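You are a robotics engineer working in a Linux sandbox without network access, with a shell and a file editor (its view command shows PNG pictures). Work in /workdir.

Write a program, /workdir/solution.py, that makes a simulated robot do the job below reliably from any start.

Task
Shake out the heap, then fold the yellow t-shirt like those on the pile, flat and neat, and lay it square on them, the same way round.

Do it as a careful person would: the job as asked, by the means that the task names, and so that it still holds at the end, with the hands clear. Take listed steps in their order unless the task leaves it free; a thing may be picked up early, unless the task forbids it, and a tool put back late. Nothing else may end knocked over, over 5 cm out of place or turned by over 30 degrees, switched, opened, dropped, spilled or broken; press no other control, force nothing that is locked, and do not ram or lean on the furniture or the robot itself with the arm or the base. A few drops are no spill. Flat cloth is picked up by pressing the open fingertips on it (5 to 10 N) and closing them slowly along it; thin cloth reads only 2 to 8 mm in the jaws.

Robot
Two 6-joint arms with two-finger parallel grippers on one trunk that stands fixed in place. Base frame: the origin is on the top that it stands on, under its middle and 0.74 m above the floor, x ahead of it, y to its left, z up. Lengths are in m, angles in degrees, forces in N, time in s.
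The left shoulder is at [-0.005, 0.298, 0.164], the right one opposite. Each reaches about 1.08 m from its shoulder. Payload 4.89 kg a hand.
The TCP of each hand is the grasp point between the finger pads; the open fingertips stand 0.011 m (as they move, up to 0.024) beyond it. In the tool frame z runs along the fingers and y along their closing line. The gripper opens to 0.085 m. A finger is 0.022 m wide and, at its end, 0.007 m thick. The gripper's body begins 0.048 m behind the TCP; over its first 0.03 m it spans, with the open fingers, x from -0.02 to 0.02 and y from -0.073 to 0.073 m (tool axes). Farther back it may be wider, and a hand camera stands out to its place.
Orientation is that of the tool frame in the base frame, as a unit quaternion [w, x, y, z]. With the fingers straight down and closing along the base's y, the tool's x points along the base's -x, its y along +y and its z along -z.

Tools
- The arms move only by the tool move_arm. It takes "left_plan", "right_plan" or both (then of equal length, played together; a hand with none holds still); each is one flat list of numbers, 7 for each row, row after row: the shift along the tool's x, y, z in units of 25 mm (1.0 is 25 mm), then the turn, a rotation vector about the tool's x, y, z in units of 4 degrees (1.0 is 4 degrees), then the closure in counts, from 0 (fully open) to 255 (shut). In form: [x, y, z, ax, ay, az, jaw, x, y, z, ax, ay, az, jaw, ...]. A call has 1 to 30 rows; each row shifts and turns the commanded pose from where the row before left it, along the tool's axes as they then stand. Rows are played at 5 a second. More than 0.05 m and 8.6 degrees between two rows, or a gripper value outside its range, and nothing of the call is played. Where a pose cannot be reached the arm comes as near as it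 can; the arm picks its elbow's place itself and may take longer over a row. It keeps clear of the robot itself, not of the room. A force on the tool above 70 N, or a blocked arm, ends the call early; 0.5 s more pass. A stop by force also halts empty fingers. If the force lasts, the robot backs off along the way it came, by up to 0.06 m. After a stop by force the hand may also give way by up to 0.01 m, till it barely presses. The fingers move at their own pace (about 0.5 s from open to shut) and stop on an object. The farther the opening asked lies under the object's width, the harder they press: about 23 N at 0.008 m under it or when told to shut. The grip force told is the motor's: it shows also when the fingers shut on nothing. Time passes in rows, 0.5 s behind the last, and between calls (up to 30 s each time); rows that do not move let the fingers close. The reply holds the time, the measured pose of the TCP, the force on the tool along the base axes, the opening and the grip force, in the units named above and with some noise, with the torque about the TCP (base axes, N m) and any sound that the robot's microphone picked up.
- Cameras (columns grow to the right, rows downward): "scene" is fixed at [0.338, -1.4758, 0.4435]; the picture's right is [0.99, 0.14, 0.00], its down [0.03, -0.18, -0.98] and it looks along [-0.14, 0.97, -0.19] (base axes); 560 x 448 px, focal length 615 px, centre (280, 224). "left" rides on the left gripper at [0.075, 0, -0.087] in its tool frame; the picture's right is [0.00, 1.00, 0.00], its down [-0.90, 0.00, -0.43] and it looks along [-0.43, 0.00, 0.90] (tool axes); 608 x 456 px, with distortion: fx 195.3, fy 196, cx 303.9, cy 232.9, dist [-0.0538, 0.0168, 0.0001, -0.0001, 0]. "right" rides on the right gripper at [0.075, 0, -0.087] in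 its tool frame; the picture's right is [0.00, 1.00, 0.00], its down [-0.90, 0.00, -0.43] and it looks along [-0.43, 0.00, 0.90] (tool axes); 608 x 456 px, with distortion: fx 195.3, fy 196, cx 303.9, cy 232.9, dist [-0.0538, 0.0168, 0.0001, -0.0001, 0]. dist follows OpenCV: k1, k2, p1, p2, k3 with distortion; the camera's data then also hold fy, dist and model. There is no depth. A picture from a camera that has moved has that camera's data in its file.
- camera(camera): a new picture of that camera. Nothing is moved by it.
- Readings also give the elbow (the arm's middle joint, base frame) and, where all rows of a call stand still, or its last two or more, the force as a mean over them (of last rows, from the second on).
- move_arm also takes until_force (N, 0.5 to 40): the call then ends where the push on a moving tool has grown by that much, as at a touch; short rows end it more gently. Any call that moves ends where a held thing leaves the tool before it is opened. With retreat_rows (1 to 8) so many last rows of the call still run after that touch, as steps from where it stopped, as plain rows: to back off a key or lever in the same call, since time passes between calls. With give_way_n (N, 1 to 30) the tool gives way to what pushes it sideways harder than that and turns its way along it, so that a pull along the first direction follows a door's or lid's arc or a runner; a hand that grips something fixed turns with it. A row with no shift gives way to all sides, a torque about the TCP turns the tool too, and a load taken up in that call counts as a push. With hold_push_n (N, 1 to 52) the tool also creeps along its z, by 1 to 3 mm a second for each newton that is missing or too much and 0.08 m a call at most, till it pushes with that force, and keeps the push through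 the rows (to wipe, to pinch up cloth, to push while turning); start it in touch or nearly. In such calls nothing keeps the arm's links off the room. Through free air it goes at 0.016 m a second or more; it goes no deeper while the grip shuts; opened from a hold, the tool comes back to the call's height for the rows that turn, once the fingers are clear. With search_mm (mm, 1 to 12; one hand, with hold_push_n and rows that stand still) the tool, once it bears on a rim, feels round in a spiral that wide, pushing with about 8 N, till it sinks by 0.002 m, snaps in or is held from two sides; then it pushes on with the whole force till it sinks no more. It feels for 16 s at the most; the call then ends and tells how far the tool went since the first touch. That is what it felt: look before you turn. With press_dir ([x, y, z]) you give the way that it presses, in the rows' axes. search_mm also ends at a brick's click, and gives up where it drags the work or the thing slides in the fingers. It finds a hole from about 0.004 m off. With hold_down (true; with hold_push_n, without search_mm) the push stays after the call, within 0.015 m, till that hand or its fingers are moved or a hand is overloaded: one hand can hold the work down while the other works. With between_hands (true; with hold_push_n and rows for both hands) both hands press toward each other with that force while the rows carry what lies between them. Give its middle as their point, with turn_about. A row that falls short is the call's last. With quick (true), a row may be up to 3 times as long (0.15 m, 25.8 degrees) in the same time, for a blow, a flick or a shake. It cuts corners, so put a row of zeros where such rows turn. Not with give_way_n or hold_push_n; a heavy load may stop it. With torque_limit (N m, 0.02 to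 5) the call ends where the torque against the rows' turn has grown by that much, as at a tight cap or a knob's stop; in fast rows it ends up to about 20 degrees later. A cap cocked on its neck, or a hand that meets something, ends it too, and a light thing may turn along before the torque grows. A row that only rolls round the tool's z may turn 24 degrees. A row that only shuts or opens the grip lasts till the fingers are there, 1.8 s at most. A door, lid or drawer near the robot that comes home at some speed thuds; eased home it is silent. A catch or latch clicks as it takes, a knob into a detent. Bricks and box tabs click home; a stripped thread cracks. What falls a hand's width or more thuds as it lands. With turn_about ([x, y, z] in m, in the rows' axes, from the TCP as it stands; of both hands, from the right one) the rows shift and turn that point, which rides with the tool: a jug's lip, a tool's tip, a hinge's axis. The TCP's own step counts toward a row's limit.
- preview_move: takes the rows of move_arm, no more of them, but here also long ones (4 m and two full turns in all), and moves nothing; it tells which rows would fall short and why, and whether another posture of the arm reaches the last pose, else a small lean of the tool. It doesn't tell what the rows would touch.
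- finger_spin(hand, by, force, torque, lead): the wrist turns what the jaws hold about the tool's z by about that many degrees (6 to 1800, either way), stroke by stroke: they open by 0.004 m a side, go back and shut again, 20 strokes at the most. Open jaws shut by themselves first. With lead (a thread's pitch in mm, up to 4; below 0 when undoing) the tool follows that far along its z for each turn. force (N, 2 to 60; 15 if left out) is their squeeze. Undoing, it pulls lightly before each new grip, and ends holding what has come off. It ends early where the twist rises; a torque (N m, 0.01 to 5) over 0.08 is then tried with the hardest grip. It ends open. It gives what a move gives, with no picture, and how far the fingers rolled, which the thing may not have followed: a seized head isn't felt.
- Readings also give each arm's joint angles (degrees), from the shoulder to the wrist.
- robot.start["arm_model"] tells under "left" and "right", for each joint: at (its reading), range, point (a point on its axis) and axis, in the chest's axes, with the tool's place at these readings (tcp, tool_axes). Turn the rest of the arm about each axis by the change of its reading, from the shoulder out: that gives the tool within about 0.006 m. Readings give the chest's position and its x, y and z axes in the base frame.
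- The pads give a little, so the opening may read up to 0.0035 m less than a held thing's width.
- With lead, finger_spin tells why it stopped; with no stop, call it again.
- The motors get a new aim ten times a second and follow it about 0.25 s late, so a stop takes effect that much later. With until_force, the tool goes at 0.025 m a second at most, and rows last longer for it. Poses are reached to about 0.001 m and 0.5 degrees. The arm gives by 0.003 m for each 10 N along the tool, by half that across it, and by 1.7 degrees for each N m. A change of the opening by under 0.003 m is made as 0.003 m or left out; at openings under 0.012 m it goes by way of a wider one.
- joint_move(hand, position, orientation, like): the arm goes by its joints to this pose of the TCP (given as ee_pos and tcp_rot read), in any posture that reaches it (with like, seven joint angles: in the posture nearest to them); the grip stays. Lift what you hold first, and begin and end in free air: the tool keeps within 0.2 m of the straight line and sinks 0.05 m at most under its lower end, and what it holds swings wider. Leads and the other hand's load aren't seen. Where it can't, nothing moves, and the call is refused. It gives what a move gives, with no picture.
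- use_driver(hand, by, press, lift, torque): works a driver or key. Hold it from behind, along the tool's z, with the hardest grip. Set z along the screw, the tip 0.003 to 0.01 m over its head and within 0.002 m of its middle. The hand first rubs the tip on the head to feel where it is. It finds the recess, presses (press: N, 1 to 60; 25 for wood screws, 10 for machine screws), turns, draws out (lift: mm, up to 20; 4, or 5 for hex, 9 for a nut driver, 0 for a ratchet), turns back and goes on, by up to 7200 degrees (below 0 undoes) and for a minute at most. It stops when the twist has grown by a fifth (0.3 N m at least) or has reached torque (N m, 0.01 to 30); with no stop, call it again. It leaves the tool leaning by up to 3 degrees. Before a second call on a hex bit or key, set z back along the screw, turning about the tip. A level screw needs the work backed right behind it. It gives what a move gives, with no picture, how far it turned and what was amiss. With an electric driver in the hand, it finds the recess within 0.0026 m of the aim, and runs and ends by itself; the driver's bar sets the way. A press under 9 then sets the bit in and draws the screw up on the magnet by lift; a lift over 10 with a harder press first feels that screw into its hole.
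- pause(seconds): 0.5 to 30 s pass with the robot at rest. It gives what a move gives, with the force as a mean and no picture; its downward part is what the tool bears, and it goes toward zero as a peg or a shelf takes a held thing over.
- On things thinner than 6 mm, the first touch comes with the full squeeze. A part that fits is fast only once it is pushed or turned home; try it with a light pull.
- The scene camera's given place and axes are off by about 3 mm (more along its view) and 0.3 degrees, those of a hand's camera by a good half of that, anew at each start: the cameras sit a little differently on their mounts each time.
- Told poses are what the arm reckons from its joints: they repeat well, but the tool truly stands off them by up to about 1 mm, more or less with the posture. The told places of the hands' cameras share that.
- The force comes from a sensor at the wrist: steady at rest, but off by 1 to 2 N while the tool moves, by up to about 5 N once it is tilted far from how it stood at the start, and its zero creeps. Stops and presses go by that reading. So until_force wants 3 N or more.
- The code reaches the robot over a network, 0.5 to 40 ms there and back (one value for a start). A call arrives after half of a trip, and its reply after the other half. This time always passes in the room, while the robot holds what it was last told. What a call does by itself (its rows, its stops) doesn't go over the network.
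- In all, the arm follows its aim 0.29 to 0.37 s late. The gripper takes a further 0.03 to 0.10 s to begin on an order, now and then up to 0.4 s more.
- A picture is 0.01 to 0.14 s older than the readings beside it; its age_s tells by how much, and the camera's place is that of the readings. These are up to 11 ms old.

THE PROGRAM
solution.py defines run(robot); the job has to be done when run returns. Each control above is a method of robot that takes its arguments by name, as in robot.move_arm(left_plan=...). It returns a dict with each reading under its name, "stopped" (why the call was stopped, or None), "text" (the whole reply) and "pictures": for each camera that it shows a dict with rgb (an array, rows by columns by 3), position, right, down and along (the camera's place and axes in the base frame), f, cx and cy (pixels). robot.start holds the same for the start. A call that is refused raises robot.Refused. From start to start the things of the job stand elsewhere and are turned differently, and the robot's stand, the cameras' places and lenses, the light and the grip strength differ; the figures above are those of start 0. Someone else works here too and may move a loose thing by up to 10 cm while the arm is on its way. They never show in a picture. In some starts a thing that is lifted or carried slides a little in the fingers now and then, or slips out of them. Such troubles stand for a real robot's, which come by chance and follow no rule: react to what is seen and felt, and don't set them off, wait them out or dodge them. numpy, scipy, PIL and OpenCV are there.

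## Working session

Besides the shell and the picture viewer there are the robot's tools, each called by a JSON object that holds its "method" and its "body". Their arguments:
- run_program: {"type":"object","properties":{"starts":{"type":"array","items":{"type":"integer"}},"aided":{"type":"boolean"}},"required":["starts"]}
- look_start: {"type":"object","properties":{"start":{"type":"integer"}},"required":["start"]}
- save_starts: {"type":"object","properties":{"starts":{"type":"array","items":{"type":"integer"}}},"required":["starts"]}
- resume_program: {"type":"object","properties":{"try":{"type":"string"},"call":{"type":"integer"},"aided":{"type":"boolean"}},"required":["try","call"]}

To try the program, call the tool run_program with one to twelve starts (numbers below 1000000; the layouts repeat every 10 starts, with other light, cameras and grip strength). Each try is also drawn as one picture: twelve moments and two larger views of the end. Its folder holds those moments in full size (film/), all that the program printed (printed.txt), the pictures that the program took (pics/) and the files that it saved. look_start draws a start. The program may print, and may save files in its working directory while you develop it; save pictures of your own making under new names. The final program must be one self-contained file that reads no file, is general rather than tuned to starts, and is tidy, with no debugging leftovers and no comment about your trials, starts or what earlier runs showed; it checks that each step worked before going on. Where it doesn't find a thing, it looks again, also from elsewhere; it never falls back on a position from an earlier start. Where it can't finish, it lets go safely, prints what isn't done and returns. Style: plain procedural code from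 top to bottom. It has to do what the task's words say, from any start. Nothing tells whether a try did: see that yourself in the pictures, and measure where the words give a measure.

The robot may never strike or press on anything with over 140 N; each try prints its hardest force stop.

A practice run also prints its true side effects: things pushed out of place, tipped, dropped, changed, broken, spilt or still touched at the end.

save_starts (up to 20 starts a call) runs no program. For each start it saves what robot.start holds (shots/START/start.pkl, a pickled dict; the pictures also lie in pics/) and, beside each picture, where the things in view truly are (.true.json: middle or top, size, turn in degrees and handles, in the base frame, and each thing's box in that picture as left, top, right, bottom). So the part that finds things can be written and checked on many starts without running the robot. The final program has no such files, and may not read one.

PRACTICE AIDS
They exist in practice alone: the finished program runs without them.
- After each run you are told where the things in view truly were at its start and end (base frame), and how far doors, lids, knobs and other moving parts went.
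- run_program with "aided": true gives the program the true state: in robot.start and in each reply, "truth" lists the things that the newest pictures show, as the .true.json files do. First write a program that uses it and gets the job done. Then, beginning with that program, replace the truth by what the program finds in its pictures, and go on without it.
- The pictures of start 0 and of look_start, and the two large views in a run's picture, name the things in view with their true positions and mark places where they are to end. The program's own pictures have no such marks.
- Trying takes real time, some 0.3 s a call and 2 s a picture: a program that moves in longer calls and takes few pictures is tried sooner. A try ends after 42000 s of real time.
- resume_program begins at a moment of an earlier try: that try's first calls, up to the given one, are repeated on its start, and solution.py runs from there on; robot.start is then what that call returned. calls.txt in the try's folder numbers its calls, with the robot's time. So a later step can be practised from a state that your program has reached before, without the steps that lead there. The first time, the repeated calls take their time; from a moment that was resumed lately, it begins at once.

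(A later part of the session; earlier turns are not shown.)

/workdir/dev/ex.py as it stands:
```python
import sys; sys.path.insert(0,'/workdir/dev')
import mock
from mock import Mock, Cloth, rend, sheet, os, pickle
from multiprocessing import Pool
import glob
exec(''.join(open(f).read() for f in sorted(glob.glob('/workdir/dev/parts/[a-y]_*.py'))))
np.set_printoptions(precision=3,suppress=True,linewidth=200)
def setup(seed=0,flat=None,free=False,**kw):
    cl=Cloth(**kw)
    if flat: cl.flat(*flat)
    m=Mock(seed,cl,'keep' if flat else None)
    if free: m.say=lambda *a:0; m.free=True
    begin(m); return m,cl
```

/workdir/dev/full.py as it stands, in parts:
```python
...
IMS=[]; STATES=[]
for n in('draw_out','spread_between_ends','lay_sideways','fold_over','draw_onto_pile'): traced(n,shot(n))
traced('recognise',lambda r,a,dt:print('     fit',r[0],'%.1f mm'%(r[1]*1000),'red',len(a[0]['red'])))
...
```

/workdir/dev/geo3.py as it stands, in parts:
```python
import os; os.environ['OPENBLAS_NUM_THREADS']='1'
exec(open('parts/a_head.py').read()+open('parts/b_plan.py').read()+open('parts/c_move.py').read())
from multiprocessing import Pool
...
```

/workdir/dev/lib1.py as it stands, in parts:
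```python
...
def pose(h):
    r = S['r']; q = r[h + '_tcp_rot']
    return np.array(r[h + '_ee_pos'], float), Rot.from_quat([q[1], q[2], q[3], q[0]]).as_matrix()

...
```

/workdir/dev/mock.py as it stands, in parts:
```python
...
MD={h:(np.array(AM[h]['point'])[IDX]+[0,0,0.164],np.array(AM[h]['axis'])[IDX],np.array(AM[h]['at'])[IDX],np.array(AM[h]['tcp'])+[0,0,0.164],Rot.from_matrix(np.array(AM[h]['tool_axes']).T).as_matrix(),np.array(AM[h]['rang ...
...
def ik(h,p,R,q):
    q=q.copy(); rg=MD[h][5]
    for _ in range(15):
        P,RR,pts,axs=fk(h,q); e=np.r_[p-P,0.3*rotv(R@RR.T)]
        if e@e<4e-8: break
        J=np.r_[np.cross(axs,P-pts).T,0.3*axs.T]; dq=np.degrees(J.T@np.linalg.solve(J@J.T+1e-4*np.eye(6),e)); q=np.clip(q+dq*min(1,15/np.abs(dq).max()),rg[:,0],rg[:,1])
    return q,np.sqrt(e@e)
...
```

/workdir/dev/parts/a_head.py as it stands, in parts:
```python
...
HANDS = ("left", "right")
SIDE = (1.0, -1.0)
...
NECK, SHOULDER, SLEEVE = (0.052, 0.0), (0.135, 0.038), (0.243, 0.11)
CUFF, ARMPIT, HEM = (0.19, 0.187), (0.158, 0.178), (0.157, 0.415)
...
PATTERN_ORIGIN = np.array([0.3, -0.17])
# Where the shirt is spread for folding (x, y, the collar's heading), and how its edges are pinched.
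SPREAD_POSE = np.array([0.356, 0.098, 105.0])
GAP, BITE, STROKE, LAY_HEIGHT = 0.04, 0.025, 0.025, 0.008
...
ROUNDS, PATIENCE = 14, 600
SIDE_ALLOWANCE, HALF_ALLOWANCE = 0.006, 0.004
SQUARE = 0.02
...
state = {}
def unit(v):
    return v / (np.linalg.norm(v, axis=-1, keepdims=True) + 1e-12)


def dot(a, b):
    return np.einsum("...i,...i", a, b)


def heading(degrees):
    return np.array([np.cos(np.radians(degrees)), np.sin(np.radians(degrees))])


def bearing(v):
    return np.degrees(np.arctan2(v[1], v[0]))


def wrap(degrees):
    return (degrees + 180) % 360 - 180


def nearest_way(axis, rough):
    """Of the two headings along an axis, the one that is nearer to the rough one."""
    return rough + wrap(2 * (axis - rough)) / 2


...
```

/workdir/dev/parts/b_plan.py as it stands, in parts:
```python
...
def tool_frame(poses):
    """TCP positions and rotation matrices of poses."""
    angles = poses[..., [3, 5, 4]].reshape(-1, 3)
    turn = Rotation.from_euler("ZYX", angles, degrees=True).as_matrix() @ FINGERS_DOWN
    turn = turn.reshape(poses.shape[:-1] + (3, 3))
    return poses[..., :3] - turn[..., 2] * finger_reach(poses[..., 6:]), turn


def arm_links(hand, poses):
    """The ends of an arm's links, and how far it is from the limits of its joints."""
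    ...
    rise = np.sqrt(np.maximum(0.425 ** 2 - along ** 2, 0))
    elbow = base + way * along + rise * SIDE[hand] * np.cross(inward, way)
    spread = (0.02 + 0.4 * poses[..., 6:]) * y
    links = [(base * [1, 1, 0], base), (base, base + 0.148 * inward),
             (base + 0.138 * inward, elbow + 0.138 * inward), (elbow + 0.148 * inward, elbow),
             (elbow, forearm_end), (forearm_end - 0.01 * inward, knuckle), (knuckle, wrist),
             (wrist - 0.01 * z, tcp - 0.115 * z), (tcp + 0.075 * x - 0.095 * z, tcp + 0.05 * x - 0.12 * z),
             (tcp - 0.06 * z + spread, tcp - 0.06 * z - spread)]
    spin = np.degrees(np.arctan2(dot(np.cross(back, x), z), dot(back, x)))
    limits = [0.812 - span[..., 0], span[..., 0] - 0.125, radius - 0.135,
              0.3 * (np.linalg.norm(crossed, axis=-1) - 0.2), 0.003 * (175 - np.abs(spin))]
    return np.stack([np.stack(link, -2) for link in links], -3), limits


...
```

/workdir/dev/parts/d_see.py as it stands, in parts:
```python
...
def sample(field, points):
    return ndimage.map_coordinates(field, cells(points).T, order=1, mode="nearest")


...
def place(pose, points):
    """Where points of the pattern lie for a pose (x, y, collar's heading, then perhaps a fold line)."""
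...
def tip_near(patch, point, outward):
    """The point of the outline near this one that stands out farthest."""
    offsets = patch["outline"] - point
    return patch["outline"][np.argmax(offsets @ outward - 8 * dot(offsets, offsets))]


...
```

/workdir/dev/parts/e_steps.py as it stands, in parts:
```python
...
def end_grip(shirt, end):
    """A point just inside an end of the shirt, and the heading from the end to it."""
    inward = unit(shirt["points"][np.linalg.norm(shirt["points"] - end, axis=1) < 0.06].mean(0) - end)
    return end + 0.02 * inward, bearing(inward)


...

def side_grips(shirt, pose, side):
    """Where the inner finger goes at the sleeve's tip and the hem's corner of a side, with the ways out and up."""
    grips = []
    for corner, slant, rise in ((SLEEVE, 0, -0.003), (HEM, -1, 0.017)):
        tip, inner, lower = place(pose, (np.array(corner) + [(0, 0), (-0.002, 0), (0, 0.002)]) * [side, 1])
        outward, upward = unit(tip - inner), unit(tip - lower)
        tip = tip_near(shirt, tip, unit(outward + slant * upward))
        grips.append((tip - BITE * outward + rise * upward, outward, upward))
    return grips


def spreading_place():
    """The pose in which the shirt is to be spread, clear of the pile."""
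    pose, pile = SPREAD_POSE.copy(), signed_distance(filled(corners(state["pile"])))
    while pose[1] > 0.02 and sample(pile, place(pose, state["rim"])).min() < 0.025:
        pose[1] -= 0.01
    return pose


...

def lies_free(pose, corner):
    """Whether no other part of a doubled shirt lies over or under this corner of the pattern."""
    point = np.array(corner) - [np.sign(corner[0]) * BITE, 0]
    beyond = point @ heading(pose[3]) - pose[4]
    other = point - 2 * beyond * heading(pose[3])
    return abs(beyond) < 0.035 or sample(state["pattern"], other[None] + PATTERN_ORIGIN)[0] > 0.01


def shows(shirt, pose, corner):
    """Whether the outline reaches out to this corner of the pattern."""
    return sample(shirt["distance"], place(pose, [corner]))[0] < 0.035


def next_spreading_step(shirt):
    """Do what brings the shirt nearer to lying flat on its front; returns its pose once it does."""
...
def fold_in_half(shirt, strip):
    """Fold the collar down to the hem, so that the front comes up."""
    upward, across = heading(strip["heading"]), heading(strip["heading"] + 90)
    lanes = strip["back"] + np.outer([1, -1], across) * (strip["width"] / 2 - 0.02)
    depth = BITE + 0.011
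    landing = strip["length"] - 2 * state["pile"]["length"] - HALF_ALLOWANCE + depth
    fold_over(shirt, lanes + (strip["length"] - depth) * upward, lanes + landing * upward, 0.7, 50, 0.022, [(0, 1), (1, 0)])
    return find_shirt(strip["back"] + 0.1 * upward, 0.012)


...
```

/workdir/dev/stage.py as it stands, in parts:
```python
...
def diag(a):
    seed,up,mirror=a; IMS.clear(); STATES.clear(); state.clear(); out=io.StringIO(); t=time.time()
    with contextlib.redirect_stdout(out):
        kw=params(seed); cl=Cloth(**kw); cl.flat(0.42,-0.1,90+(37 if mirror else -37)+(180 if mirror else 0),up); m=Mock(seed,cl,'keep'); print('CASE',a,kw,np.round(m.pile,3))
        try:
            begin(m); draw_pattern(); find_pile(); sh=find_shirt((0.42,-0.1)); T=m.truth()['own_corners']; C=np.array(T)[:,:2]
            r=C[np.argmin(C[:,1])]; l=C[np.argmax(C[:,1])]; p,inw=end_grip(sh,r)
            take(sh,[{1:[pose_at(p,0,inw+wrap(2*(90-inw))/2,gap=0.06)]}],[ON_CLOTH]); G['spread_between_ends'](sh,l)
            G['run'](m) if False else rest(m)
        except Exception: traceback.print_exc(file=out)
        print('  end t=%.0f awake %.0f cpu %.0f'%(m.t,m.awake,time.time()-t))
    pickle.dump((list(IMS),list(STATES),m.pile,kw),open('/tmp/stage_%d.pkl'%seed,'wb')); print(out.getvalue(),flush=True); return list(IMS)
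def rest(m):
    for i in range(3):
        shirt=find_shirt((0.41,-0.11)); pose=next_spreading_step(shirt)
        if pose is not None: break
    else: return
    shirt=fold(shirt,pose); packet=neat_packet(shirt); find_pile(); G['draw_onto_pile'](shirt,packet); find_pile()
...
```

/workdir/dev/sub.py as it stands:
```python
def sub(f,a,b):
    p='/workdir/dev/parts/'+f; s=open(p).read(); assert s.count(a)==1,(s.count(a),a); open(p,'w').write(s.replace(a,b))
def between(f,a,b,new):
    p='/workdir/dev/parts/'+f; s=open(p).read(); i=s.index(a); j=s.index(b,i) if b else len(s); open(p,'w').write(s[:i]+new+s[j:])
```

```bash
cd /workdir/dev; sed -i 's/inw+wrap(2\*(90-inw))\/2/nearest_way(inw,90)/; s/find_pile(); G\[.draw_onto_pile.\](shirt,packet); find_pile()/find_pile(); G["draw_onto_pile"](shirt,packet); p,b=packet_on_pile(packet); print(b,overhang(b),state["pile"]); G["shift_on_pile"](p,b); p,b=packet_on_pile(packet); print(b,overhang(b))/' stage.py; sed -i "s/'fold_over','draw_onto_pile')/'fold_over','draw_onto_pile','shift_on_pile')/" full.py; sed -i 's/if pose is not None: break/if pose is not None: break/; s/for i in range(3):/for i in range(4):/' stage.py; time python stage.py 0 1 2 3 | cut -c1-250
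```

```text
multiprocessing.pool.RemoteTraceback: 
"""
Traceback (most recent call last):
  File "/workdir/dev/stage.py", line 4, in diag
    seed,up,mirror=a; IMS.clear(); STATES.clear(); state.clear(); out=io.StringIO(); t=time.time()
                                                                                       ^^^^
NameError: name 'time' is not defined. Did you forget to import 'time'?
"""

The above exception was the direct cause of the following exception:

Traceback (most recent call last):
  File "/workdir/dev/stage.py", line 24, in <module>
    R=Pool(2).map(diag,[(int(s),1 if int(s)%2 else -1,int(s)//2%2) for s in sys.argv[1:]],1); n=8
NameError: name 'time' is not defined

real	0m1.933s
user	0m1.699s
sys	0m0.250s
```

View /tmp/a.png

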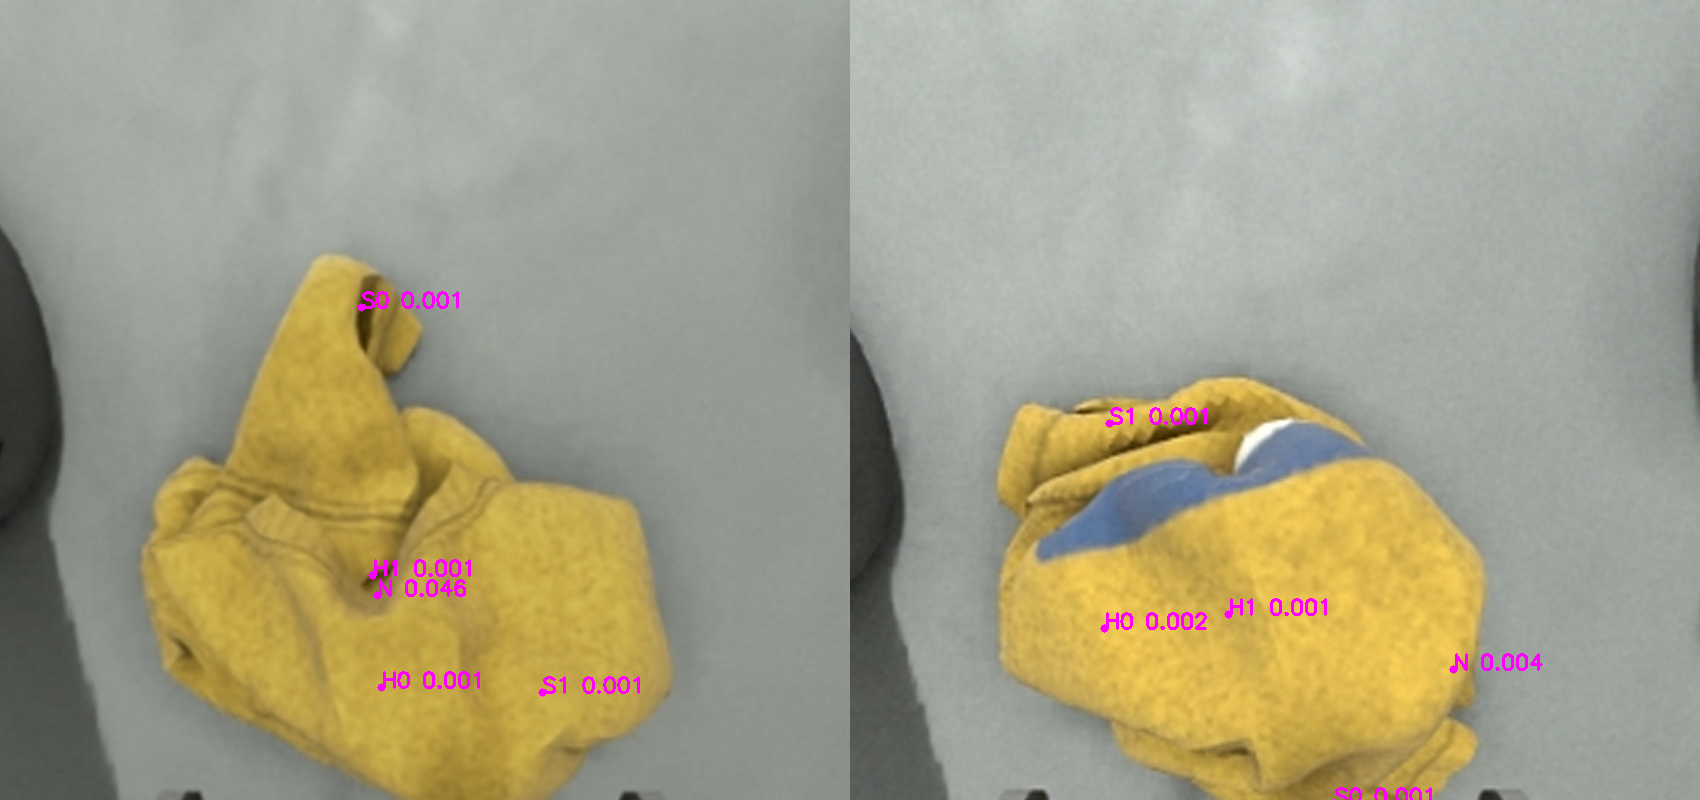

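```bash
cd /workdir/dev; sed -i 's/^import glob$/import glob, time/' ex.py; time python stage.py 0 1 2 3 | cut -c1-250
```

```text
CASE (0, -1, 0) {'h': 0.016, 'dt': 0.001, 'B': np.float64(3e-06)} [0.126 0.199 4.316]
     box {'heading': 4.219, 'back': [0.02, 0.192], 'length': 0.207, 'width': 0.17, 'centre': [0.123, 0.199], 'ragged': 0.001, 'fill': 0.978}
     plan [(np.float64(0.035), 1), (np.float64(0.035), 1)] 0.5s
  28.5 (awake 13.7) spread_between_ends
     fit [  0.332  -0.231 213.514] 47.3 mm red 0
     fit [  0.439   0.037 124.659  45.36    0.186] 4.1 mm red 0
     plan [(np.float64(0.035), 0), (np.float64(0.035), 0), (np.float64(-0.013), 253), (np.float64(-0.013), 253)] 1.4s
  50.2 (awake 27.0) lay_sideways
     fit [  0.383   0.063 105.296] 28.8 mm red 0
Traceback (most recent call last):
  File "/workdir/dev/stage.py", line 11, in diag
    G['run'](m) if False else rest(m)
                              ~~~~^^^
  File "/workdir/dev/stage.py", line 17, in rest
    shirt=find_shirt((0.41,-0.11)); pose=next_spreading_step(shirt)
                                         ~~~~~~~~~~~~~~~~~~~^^^^^^^
  File "<string>", line 821, in next_spreading_step
  File "/workdir/dev/stage.py", line 21, in no
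    def no(*a): raise Exception('shake_out')
                ^^^^^^^^^^^^^^^^^^^^^^^^^^^^
Exception: shake_out
  end t=52 awake 27 cpu 39

CASE (1, 1, 0) {'h': 0.016, 'dt': 0.001, 'B': np.float64(1.5e-06)} [  0.117   0.199 -20.995]
     box {'heading': -20.807, 'back': [0.015, 0.236], 'length': 0.209, 'width': 0.171, 'centre': [0.113, 0.199], 'ragged': 0.001, 'fill': 0.966}
     plan [(np.float64(0.035), 1), (np.float64(0.035), 1)] 0.6s
  28.5 (awake 16.4) spread_between_ends
     fit [  0.334  -0.241 215.993] 48.4 mm red 0
     fit [  0.428   0.032 126.72   47.421   0.191] 5.5 mm red 0
     plan [(np.float64(0.035), 0), (np.float64(0.035), 0), (np.float64(-0.005), 177), (np.float64(-0.005), 177)] 1.3s
  51.6 (awake 32.8) lay_sideways
     fit [  0.384   0.027 105.641] 24.6 mm red 851
     fit [  0.406   0.027 106.558  28.858   0.219] 16.6 mm red 851
Traceback (most recent call last):
  File "/workdir/dev/stage.py", line 11, in diag
    G['run'](m) if False else rest(m)
                              ~~~~^^^
  File "/workdir/dev/stage.py", line 17, in rest
    shirt=find_shirt((0.41,-0.11)); pose=next_spreading_step(shirt)
                                         ~~~~~~~~~~~~~~~~~~~^^^^^^^
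  File "<string>", line 821, in next_spreading_step
  File "/workdir/dev/stage.py", line 21, in no
    def no(*a): raise Exception('shake_out')
                ^^^^^^^^^^^^^^^^^^^^^^^^^^^^
Exception: shake_out
  end t=54 awake 35 cpu 52

CASE (2, -1, 1) {'h': 0.016, 'dt': 0.001, 'B': np.float64(3e-06)} [0.118 0.171 2.086]
     box {'heading': 2.083, 'back': [0.01, 0.168], 'length': 0.208, 'width': 0.169, 'centre': [0.114, 0.172], 'ragged': 0.001, 'fill': 0.972}
     plan [(np.float64(0.035), 1), (np.float64(0.035), 1)] 0.5s
  27.9 (awake 13.8) spread_between_ends
     fit [  0.417   0.073 114.42 ] 52.7 mm red 0
     fit [  0.362  -0.207 203.959 129.598   0.197] 6.7 mm red 0
     plan [(np.float64(0.034), 6), (np.float64(0.035), 0), (np.float64(0.034), 16), (np.float64(0.032), 24)] 1.4s
  52.3 (awake 29.4) lay_sideways
     fit [  0.352   0.069 109.273] 4.6 mm red 934
     plan [(np.float64(0.035), 0), (np.float64(0.035), 0), (np.float64(0.007), 93), (np.float64(0.007), 93)] 1.3s
  71.4 (awake 39.7) lay_sideways
     fit [  0.356   0.081 108.195] 4.3 mm red 0
     plan [(np.float64(0.054), 0), (np.float64(0.054), 0), (np.float64(0.013), 57), (np.float64(0.013), 57)] 0.5s
  85.8 (awake 47.0) fold_over
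     plan [(np.float64(0.035), 0), (np.float64(0.035), 0), (np.float64(0.048), 0), (np.float64(0.048), 0)] 0.5s
  100.4 (awake 54.0) fold_over
     box {'heading': 110.807, 'back': [0.488, -0.315], 'length': 0.406, 'width': 0.147, 'centre': [0.415, -0.125], 'ragged': 0.026, 'fill': 0.955}
Traceback (most recent call last):
  File "/workdir/dev/stage.py", line 11, in diag
    G['run'](m) if False else rest(m)
                              ~~~~^^^
  File "/workdir/dev/stage.py", line 20, in rest
    shirt=fold(shirt,pose); packet=neat_packet(shirt); find_pile(); G["draw_onto_pile"](shirt,packet); p,b=packet_on_pile(packet); print(b,overhang(b),state["pile"]); G["shift_on_pile"](p,b); p,b=packet_on_pile(packet); print(b,overhang(b))
  File "<string>", line 872, in fold
  File "<string>", line 942, in check
ex.Trouble: the second side did not fold over cleanly
  end t=103 awake 54 cpu 84

CASE (3, 1, 1) {'h': 0.016, 'dt': 0.001, 'B': np.float64(1.5e-06)} [ 0.126  0.198 -8.782]
     box {'heading': 126.964, 'back': [0.505, -0.212], 'length': 0.364, 'width': 0.291, 'centre': [0.396, -0.067], 'ragged': 0.075, 'fill': 0.94}
     box {'heading': -8.616, 'back': [0.024, 0.215], 'length': 0.207, 'width': 0.171, 'centre': [0.127, 0.199], 'ragged': 0.0, 'fill': 0.965}
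     plan [(np.float64(0.035), 1), (np.float64(0.035), 1)] 0.5s
  27.9 (awake 15.4) spread_between_ends
     fit [ 0.572  0.07  75.164] 51.2 mm red 0
     fit [  0.383  -0.208 200.642 122.209   0.203] 10.7 mm red 0
     plan [(np.float64(0.034), 8), (np.float64(0.035), 1), (np.float64(0.028), 31), (np.float64(0.034), 25)] 1.3s
  53.2 (awake 32.4) lay_sideways
     fit [  0.364   0.069 108.752] 6.0 mm red 0
     plan [(np.float64(0.054), 0), (np.float64(0.054), 0), (np.float64(0.014), 55), (np.float64(0.014), 55)] 0.4s
  67.6 (awake 38.5) fold_over
     plan [(np.float64(0.034), 1), (np.float64(0.034), 1), (np.float64(0.034), 0), (np.float64(0.034), 0)] 0.9s
  82.0 (awake 45.4) fold_over
     box {'heading': 109.942, 'back': [0.505, -0.325], 'length': 0.403, 'width': 0.155, 'centre': [0.437, -0.136], 'ragged': 0.005, 'fill': 0.971}
     plan [(np.float64(0.029), 80), (np.float64(0.0), 497), (np.float64(0.033), 59), (np.float64(0.031), 63), (np.float64(0.03), 130), (np.float64(0.033), 60), (np.float64(-0.007), 707), (np.float64(0.026), 291)] 1.8s
      !! t=92.7 reach right (np.float64(0.055), array([  28.,    9.,  112.,  125.,  100., -175.]), array([ 0.48, -0.09,  0.16]))
      !! t=97.8 reach left (np.float64(0.048), array([ 61.,  78.,   2.,  68., 111.,  77.]), array([ 0.44, -0.36,  0.11]))
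  99.0 (awake 55.0) fold_over
     box {'heading': 115.725, 'back': [0.55, -0.409], 'length': 0.241, 'width': 0.181, 'centre': [0.497, -0.3], 'ragged': 0.025, 'fill': 0.866}
     box {'heading': -8.765, 'back': [0.024, 0.214], 'length': 0.207, 'width': 0.171, 'centre': [0.126, 0.199], 'ragged': 0.0, 'fill': 0.966}
     box {'heading': 119.602, 'back': [0.535, -0.374], 'length': 0.233, 'width': 0.15, 'centre': [0.477, -0.273], 'ragged': 0.027, 'fill': 0.944}
Traceback (most recent call last):
  File "/workdir/dev/stage.py", line 11, in diag
    G['run'](m) if False else rest(m)
                              ~~~~^^^
  File "/workdir/dev/stage.py", line 20, in rest
    shirt=fold(shirt,pose); packet=neat_packet(shirt); find_pile(); G["draw_onto_pile"](shirt,packet); p,b=packet_on_pile(packet); print(b,overhang(b),state["pile"]); G["shift_on_pile"](p,b); p,b=packet_on_pile(packet); print(b,overhang(b))
                                                                    ~~~~~~~~~~~~~~~~~~~^^^^^^^^^^^^^^
  File "/workdir/dev/full.py", line 9, in g
    try: r=f(*a,**k)
           ~^^^^^^^^
  File "<string>", line 888, in draw_onto_pile
TypeError: 'NoneType' object is not subscriptable
  end t=104 awake 57 cpu 93

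real	2m27.071s
user	4m23.784s
sys	0m2.259s
```

View /tmp/a.png

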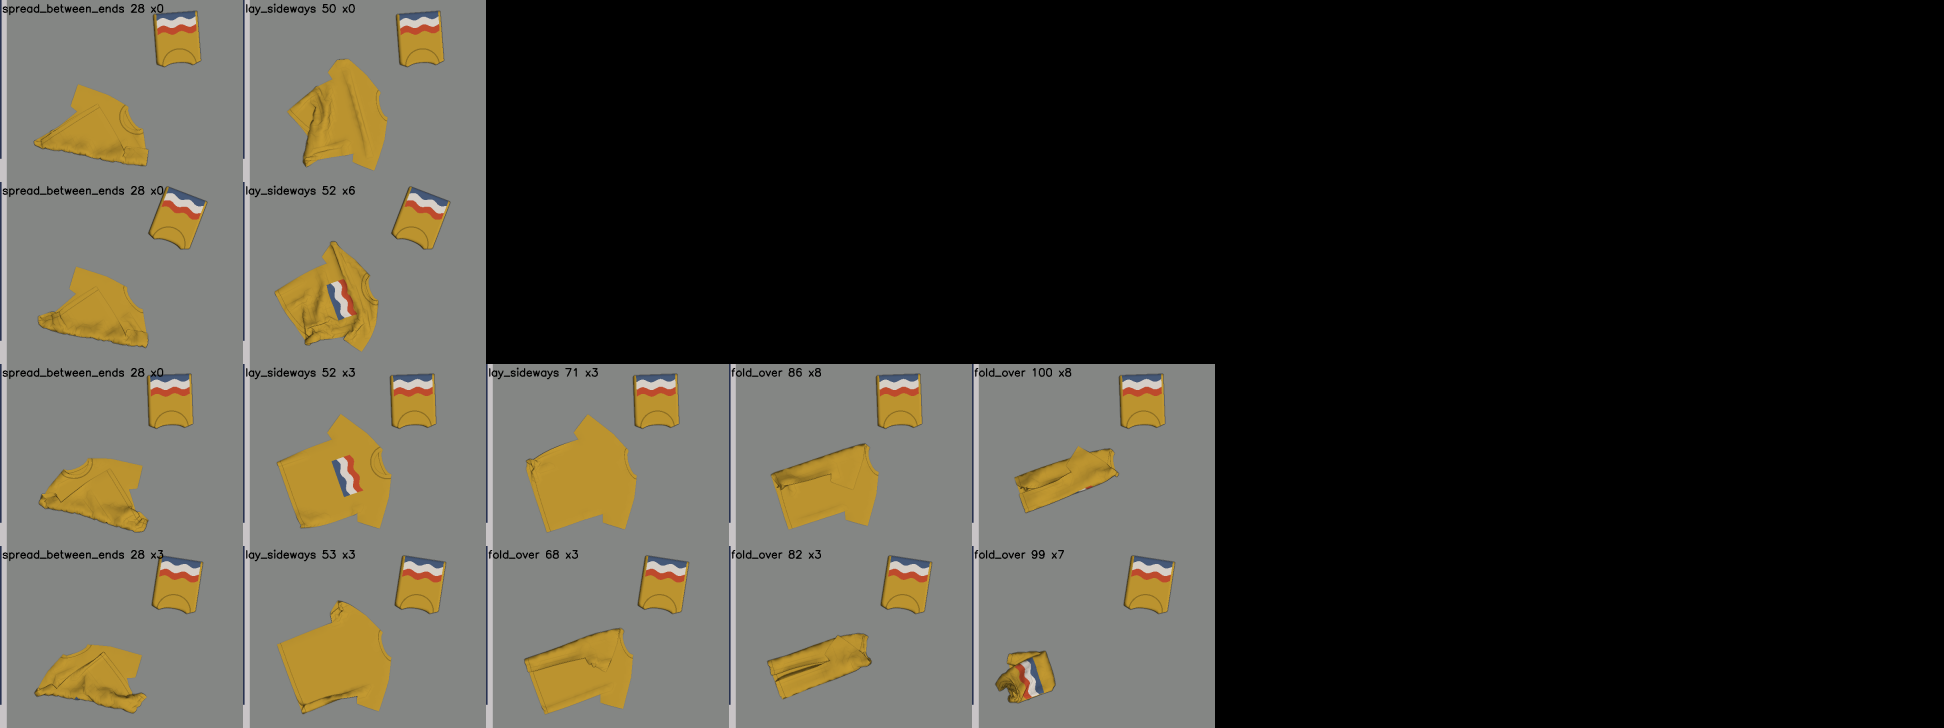

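```bash
cd /workdir/dev; python - <<'EOF'
from sub import *
sub('b_plan.py','''    spin = np.degrees(np.arctan2(dot(np.cross(back, x), z), dot(back, x)))
''','''    twist = np.degrees(pan) - poses[..., 3]
    spin = twist + wrap(np.degrees(np.arctan2(dot(np.cross(back, x), z), dot(back, x))) - twist)
''')
between('e_steps.py','def side_grips(','def spreading_place(','''def side_grips(shirt, pose, side):
    """Where the inner finger goes at the sleeve's tip and the hem's corner of a side, with the ways out and up."""
    grips, marks = [], np.array([SLEEVE, HEM]) * [side, 1]
    for mark, slant, rise in zip(marks, (0, -1), (-0.003, 0.017)):
        tip, inner, lower = place(pose, mark + [(0, 0), (-0.002 * side, 0), (0, 0.002)])
        outward, upward = unit(tip - inner), unit(tip - lower)
        if at_fold(pose, mark):
            tip = tip_near(shirt, tip, unit(tip - shirt["centre"]))
            way = end_grip(shirt, tip)[1]
            up = nearest_way(way + 90, bearing(np.subtract(*place(pose, marks))))
            grips.append((tip + min(BITE, 0.028) * heading(way), -heading(way), heading(up)))
        else:
            tip = tip_near(shirt, tip, unit(outward + slant * upward))
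            grips.append((tip - BITE * outward + rise * upward, outward, upward))
    return grips


''')
between('e_steps.py','def lies_free(','def shows(','''def at_fold(pose, corner):
    """Whether the shirt is doubled along a line through this corner of the pattern."""
    return len(pose) > 3 and abs(corner @ heading(pose[3]) - pose[4]) < 0.035


def lies_free(pose, corner):
    """Whether no other part of a doubled shirt lies over or under this corner of the pattern."""
    point = corner - [np.sign(corner[0]) * BITE, 0]
    other = point - 2 * (point @ heading(pose[3]) - pose[4]) * heading(pose[3])
    return at_fold(pose, corner) or sample(state["pattern"], other[None] + PATTERN_ORIGIN)[0] > 0.01


''')
sub('e_steps.py','[0] < 0.035\n\n\ndef next','[0] < 0.06\n\n\ndef next')
sub('e_steps.py','0.7, 50, 0.022','0.7, 32, 0.022')
sub('a_head.py','SIDE_ALLOWANCE, HALF_ALLOWANCE = 0.006, 0.004','SIDE_ALLOWANCE, HALF_ALLOWANCE = 0.022, 0.0')
sub('a_head.py','[0.356, 0.098, 105.0]','[0.365, 0.11, 102.0]')
sub('e_steps.py','.min() < 0.025:','.min() < 0.015:')
EOF
cat > t8.py <<'EOF'
from ex import *
from mock import ik,MD
rs=np.random.RandomState(0)
for hand,h in enumerate(HANDS):
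    for _ in range(6):
        p=np.array([rs.uniform(.3,.5),rs.uniform(-.1,.3)*SIDE[hand],0.1,rs.uniform(-190,120)*SIDE[hand],rs.uniform(-30,30),rs.uniform(-20,20),0.]); q=MD[h][2].copy()
        for t in np.linspace(0,1,20): pp=p*[1,1,1,t,t,t,0]; q,e=ik(h,*tool_frame(pp),q)
        print(h,p[3].round(),q[5].round(),175-arm_links(hand,p)[1][4]/0.003,round(e,3))
EOF
python t8.py; time python stage.py 0 1 2 3 | grep -v "File\|~~\|\^^" | cut -c1-250
```

```text
left -3.0 14.0 14.294294955737598 0.0
left 86.0 111.0 110.71953295449974 0.0
left -14.0 26.0 26.460368833402782 0.0
left 68.0 105.0 104.6590286743982 0.0
left -47.0 -34.0 34.26975664129375 0.0
left 103.0 142.0 141.81998454562594 0.0
right 49.0 -48.0 48.25579268891755 0.0
right -1.0 5.0 4.836798860047395 0.0
right -26.0 62.0 61.56490322829305 0.0
right 150.0 -118.0 117.8260242678998 0.0
right -116.0 139.0 139.07571871731096 0.0
right 111.0 -97.0 96.6616330687635 0.0
CASE (1, 1, 0) {'h': 0.016, 'dt': 0.001, 'B': np.float64(1.5e-06)} [  0.117   0.199 -20.995]
     box {'heading': -20.807, 'back': [0.015, 0.236], 'length': 0.209, 'width': 0.171, 'centre': [0.113, 0.199], 'ragged': 0.001, 'fill': 0.966}
     plan [(np.float64(0.035), 1), (np.float64(0.035), 1)] 0.7s
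  28.5 (awake 16.4) spread_between_ends
     fit [  0.334  -0.241 215.993] 48.4 mm red 0
     fit [  0.428   0.032 126.72   47.421   0.191] 5.5 mm red 0
     plan [(np.float64(0.035), 0), (np.float64(-0.032), 533), (np.float64(-0.024), 395), (np.float64(-0.033), 975)] 1.7s
  50.5 (awake 31.0) lay_sideways
     fit [  0.374   0.069 103.499] 20.9 mm red 884
     plan [(np.float64(0.031), 3), (np.float64(0.031), 3), (np.float64(0.031), 3), (np.float64(0.031), 3)] 1.4s
  72.9 (awake 45.3) lay_sideways
     fit [ 0.395  0.07  97.945] 22.6 mm red 890
     plan [(np.float64(0.035), 0), (np.float64(0.035), 0), (np.float64(0.035), 0), (np.float64(0.035), 0)] 1.4s
  94.9 (awake 58.7) lay_sideways
     fit [  0.378   0.083 105.894] 10.3 mm red 0
     plan [(np.float64(0.028), 12), (np.float64(0.028), 12), (np.float64(0.028), 12), (np.float64(0.028), 12)] 1.3s
  116.7 (awake 71.7) lay_sideways
  end t=117 awake 72 cpu 100

CASE (0, -1, 0) {'h': 0.016, 'dt': 0.001, 'B': np.float64(3e-06)} [0.126 0.199 4.316]
     box {'heading': 4.219, 'back': [0.02, 0.192], 'length': 0.207, 'width': 0.17, 'centre': [0.123, 0.199], 'ragged': 0.001, 'fill': 0.978}
     plan [(np.float64(0.035), 1), (np.float64(0.035), 1)] 0.5s
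  28.5 (awake 13.7) spread_between_ends
     fit [  0.332  -0.231 213.514] 47.3 mm red 0
     fit [  0.439   0.037 124.659  45.36    0.186] 4.1 mm red 0
     plan [(np.float64(0.035), 0), (np.float64(-0.054), 921), (np.float64(-0.017), 306), (np.float64(-0.054), 1266)] 1.4s
  48.0 (awake 25.1) lay_sideways
     fit [  0.391   0.072 102.57 ] 18.1 mm red 0
     plan [(np.float64(0.017), 46), (np.float64(0.017), 46), (np.float64(0.017), 46), (np.float64(0.017), 46)] 1.7s
  70.9 (awake 39.2) lay_sideways
     fit [  0.379   0.071 101.624] 10.6 mm red 0
     plan [(np.float64(0.028), 8), (np.float64(0.028), 8), (np.float64(0.028), 8), (np.float64(0.028), 8)] 1.5s
  93.3 (awake 53.0) lay_sideways
     fit [  0.37    0.075 105.304] 7.9 mm red 0
     plan [(np.float64(0.054), 0), (np.float64(0.054), 0), (np.float64(0.024), 16), (np.float64(0.024), 16)] 0.5s
  107.7 (awake 60.8) fold_over
     plan [(np.float64(0.041), 0), (np.float64(0.041), 0), (np.float64(0.041), 0), (np.float64(0.041), 0)] 0.1s
  122.4 (awake 68.1) fold_over
     box {'heading': 103.563, 'back': [0.469, -0.325], 'length': 0.405, 'width': 0.156, 'centre': [0.421, -0.128], 'ragged': 0.007, 'fill': 0.967}
     plan [(np.float64(0.032), 68), (np.float64(0.03), 99), (np.float64(0.032), 69), (np.float64(0.033), 18), (np.float64(0.033), 91), (np.float64(0.034), 14), (np.float64(0.001), 384), (np.float64(0.027), 39)] 1.9s
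      !! t=138.6 reach left (np.float64(0.036), array([  53.,   77.,    2.,   69.,  102., -115.]), array([ 0.52, -0.32,  0.12]))
  139.8 (awake 77.7) fold_over
     box {'heading': -82.47, 'back': [0.449, -0.164], 'length': 0.213, 'width': 0.179, 'centre': [0.463, -0.269], 'ragged': 0.019, 'fill': 0.986}
     box {'heading': 4.254, 'back': [0.02, 0.191], 'length': 0.206, 'width': 0.171, 'centre': [0.122, 0.199], 'ragged': 0.001, 'fill': 0.973}
     box {'heading': -78.636, 'back': [0.414, -0.143], 'length': 0.21, 'width': 0.149, 'centre': [0.435, -0.246], 'ragged': 0.014, 'fill': 0.968}
Traceback (most recent call last):
TypeError: 'NoneType' object is not subscriptable
  end t=146 awake 84 cpu 137

CASE (2, -1, 1) {'h': 0.016, 'dt': 0.001, 'B': np.float64(3e-06)} [0.118 0.171 2.086]
     box {'heading': 2.083, 'back': [0.01, 0.168], 'length': 0.208, 'width': 0.169, 'centre': [0.114, 0.172], 'ragged': 0.001, 'fill': 0.972}
     plan [(np.float64(0.035), 1), (np.float64(0.035), 1)] 0.8s
  27.9 (awake 13.8) spread_between_ends
     fit [  0.417   0.073 114.42 ] 52.7 mm red 0
     fit [  0.362  -0.207 203.959 129.598   0.197] 6.7 mm red 0
     plan [(np.float64(0.035), 0), (np.float64(0.033), 6), (np.float64(0.03), 152), (np.float64(0.029), 166)] 1.5s
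  51.5 (awake 29.0) lay_sideways
     fit [  0.385   0.06  100.693] 15.9 mm red 916
     plan [(np.float64(0.035), 0), (np.float64(0.035), 0), (np.float64(0.035), 0), (np.float64(0.035), 0)] 1.4s
  73.3 (awake 44.6) lay_sideways
     fit [  0.363   0.096 104.073] 3.9 mm red 0
     plan [(np.float64(0.054), 0), (np.float64(0.054), 0), (np.float64(0.028), 7), (np.float64(0.028), 7)] 0.6s
  87.7 (awake 57.2) fold_over
     plan [(np.float64(0.047), 0), (np.float64(0.047), 0), (np.float64(0.053), 0), (np.float64(0.053), 0)] 0.1s
  102.4 (awake 63.6) fold_over
     box {'heading': 100.827, 'back': [0.437, -0.312], 'length': 0.407, 'width': 0.186, 'centre': [0.399, -0.112], 'ragged': 0.023, 'fill': 0.972}
Traceback (most recent call last):
ex.Trouble: the second side did not fold over cleanly
  end t=105 awake 64 cpu 98

CASE (3, 1, 1) {'h': 0.016, 'dt': 0.001, 'B': np.float64(1.5e-06)} [ 0.126  0.198 -8.782]
     box {'heading': 126.964, 'back': [0.505, -0.212], 'length': 0.364, 'width': 0.291, 'centre': [0.396, -0.067], 'ragged': 0.075, 'fill': 0.94}
     box {'heading': -8.616, 'back': [0.024, 0.215], 'length': 0.207, 'width': 0.171, 'centre': [0.127, 0.199], 'ragged': 0.0, 'fill': 0.965}
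     plan [(np.float64(0.035), 1), (np.float64(0.035), 1)] 0.6s
  27.9 (awake 15.4) spread_between_ends
     fit [ 0.572  0.07  75.164] 51.2 mm red 0
     fit [  0.383  -0.208 200.642 122.209   0.203] 10.7 mm red 0
     plan [(np.float64(-0.058), 12134), (np.float64(0.035), 1), (np.float64(-0.069), 21488), (np.float64(0.03), 175)] 1.7s
  53.2 (awake 32.1) lay_sideways
     fit [  0.372   0.082 105.496] 5.6 mm red 0
     plan [(np.float64(0.054), 0), (np.float64(0.054), 0), (np.float64(0.026), 11), (np.float64(0.026), 11)] 0.3s
  67.6 (awake 38.6) fold_over
     plan [(np.float64(0.038), 0), (np.float64(0.038), 0), (np.float64(0.041), 0), (np.float64(0.041), 0)] 0.0s
  82.8 (awake 46.8) fold_over
     box {'heading': 106.42, 'back': [0.493, -0.32], 'length': 0.41, 'width': 0.178, 'centre': [0.435, -0.123], 'ragged': 0.007, 'fill': 0.944}
     plan [(np.float64(0.033), 51), (np.float64(0.03), 72), (np.float64(0.033), 50), (np.float64(0.034), 10), (np.float64(0.032), 71), (np.float64(0.034), 12), (np.float64(0.017), 286), (np.float64(0.034), 16)] 1.6s
      !! t=98.2 reach left (np.float64(0.069), array([ 61.,  78.,   2.,  61., 107.,  77.]), array([ 0.42, -0.35,  0.11]))
  99.1 fold_over TROUBLE a hand did not get to its place
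Traceback (most recent call last):
ex.Trouble: a hand did not get to its place
  end t=99 awake 57 cpu 87

real	3m46.525s
user	6m54.401s
sys	0m2.522s
```

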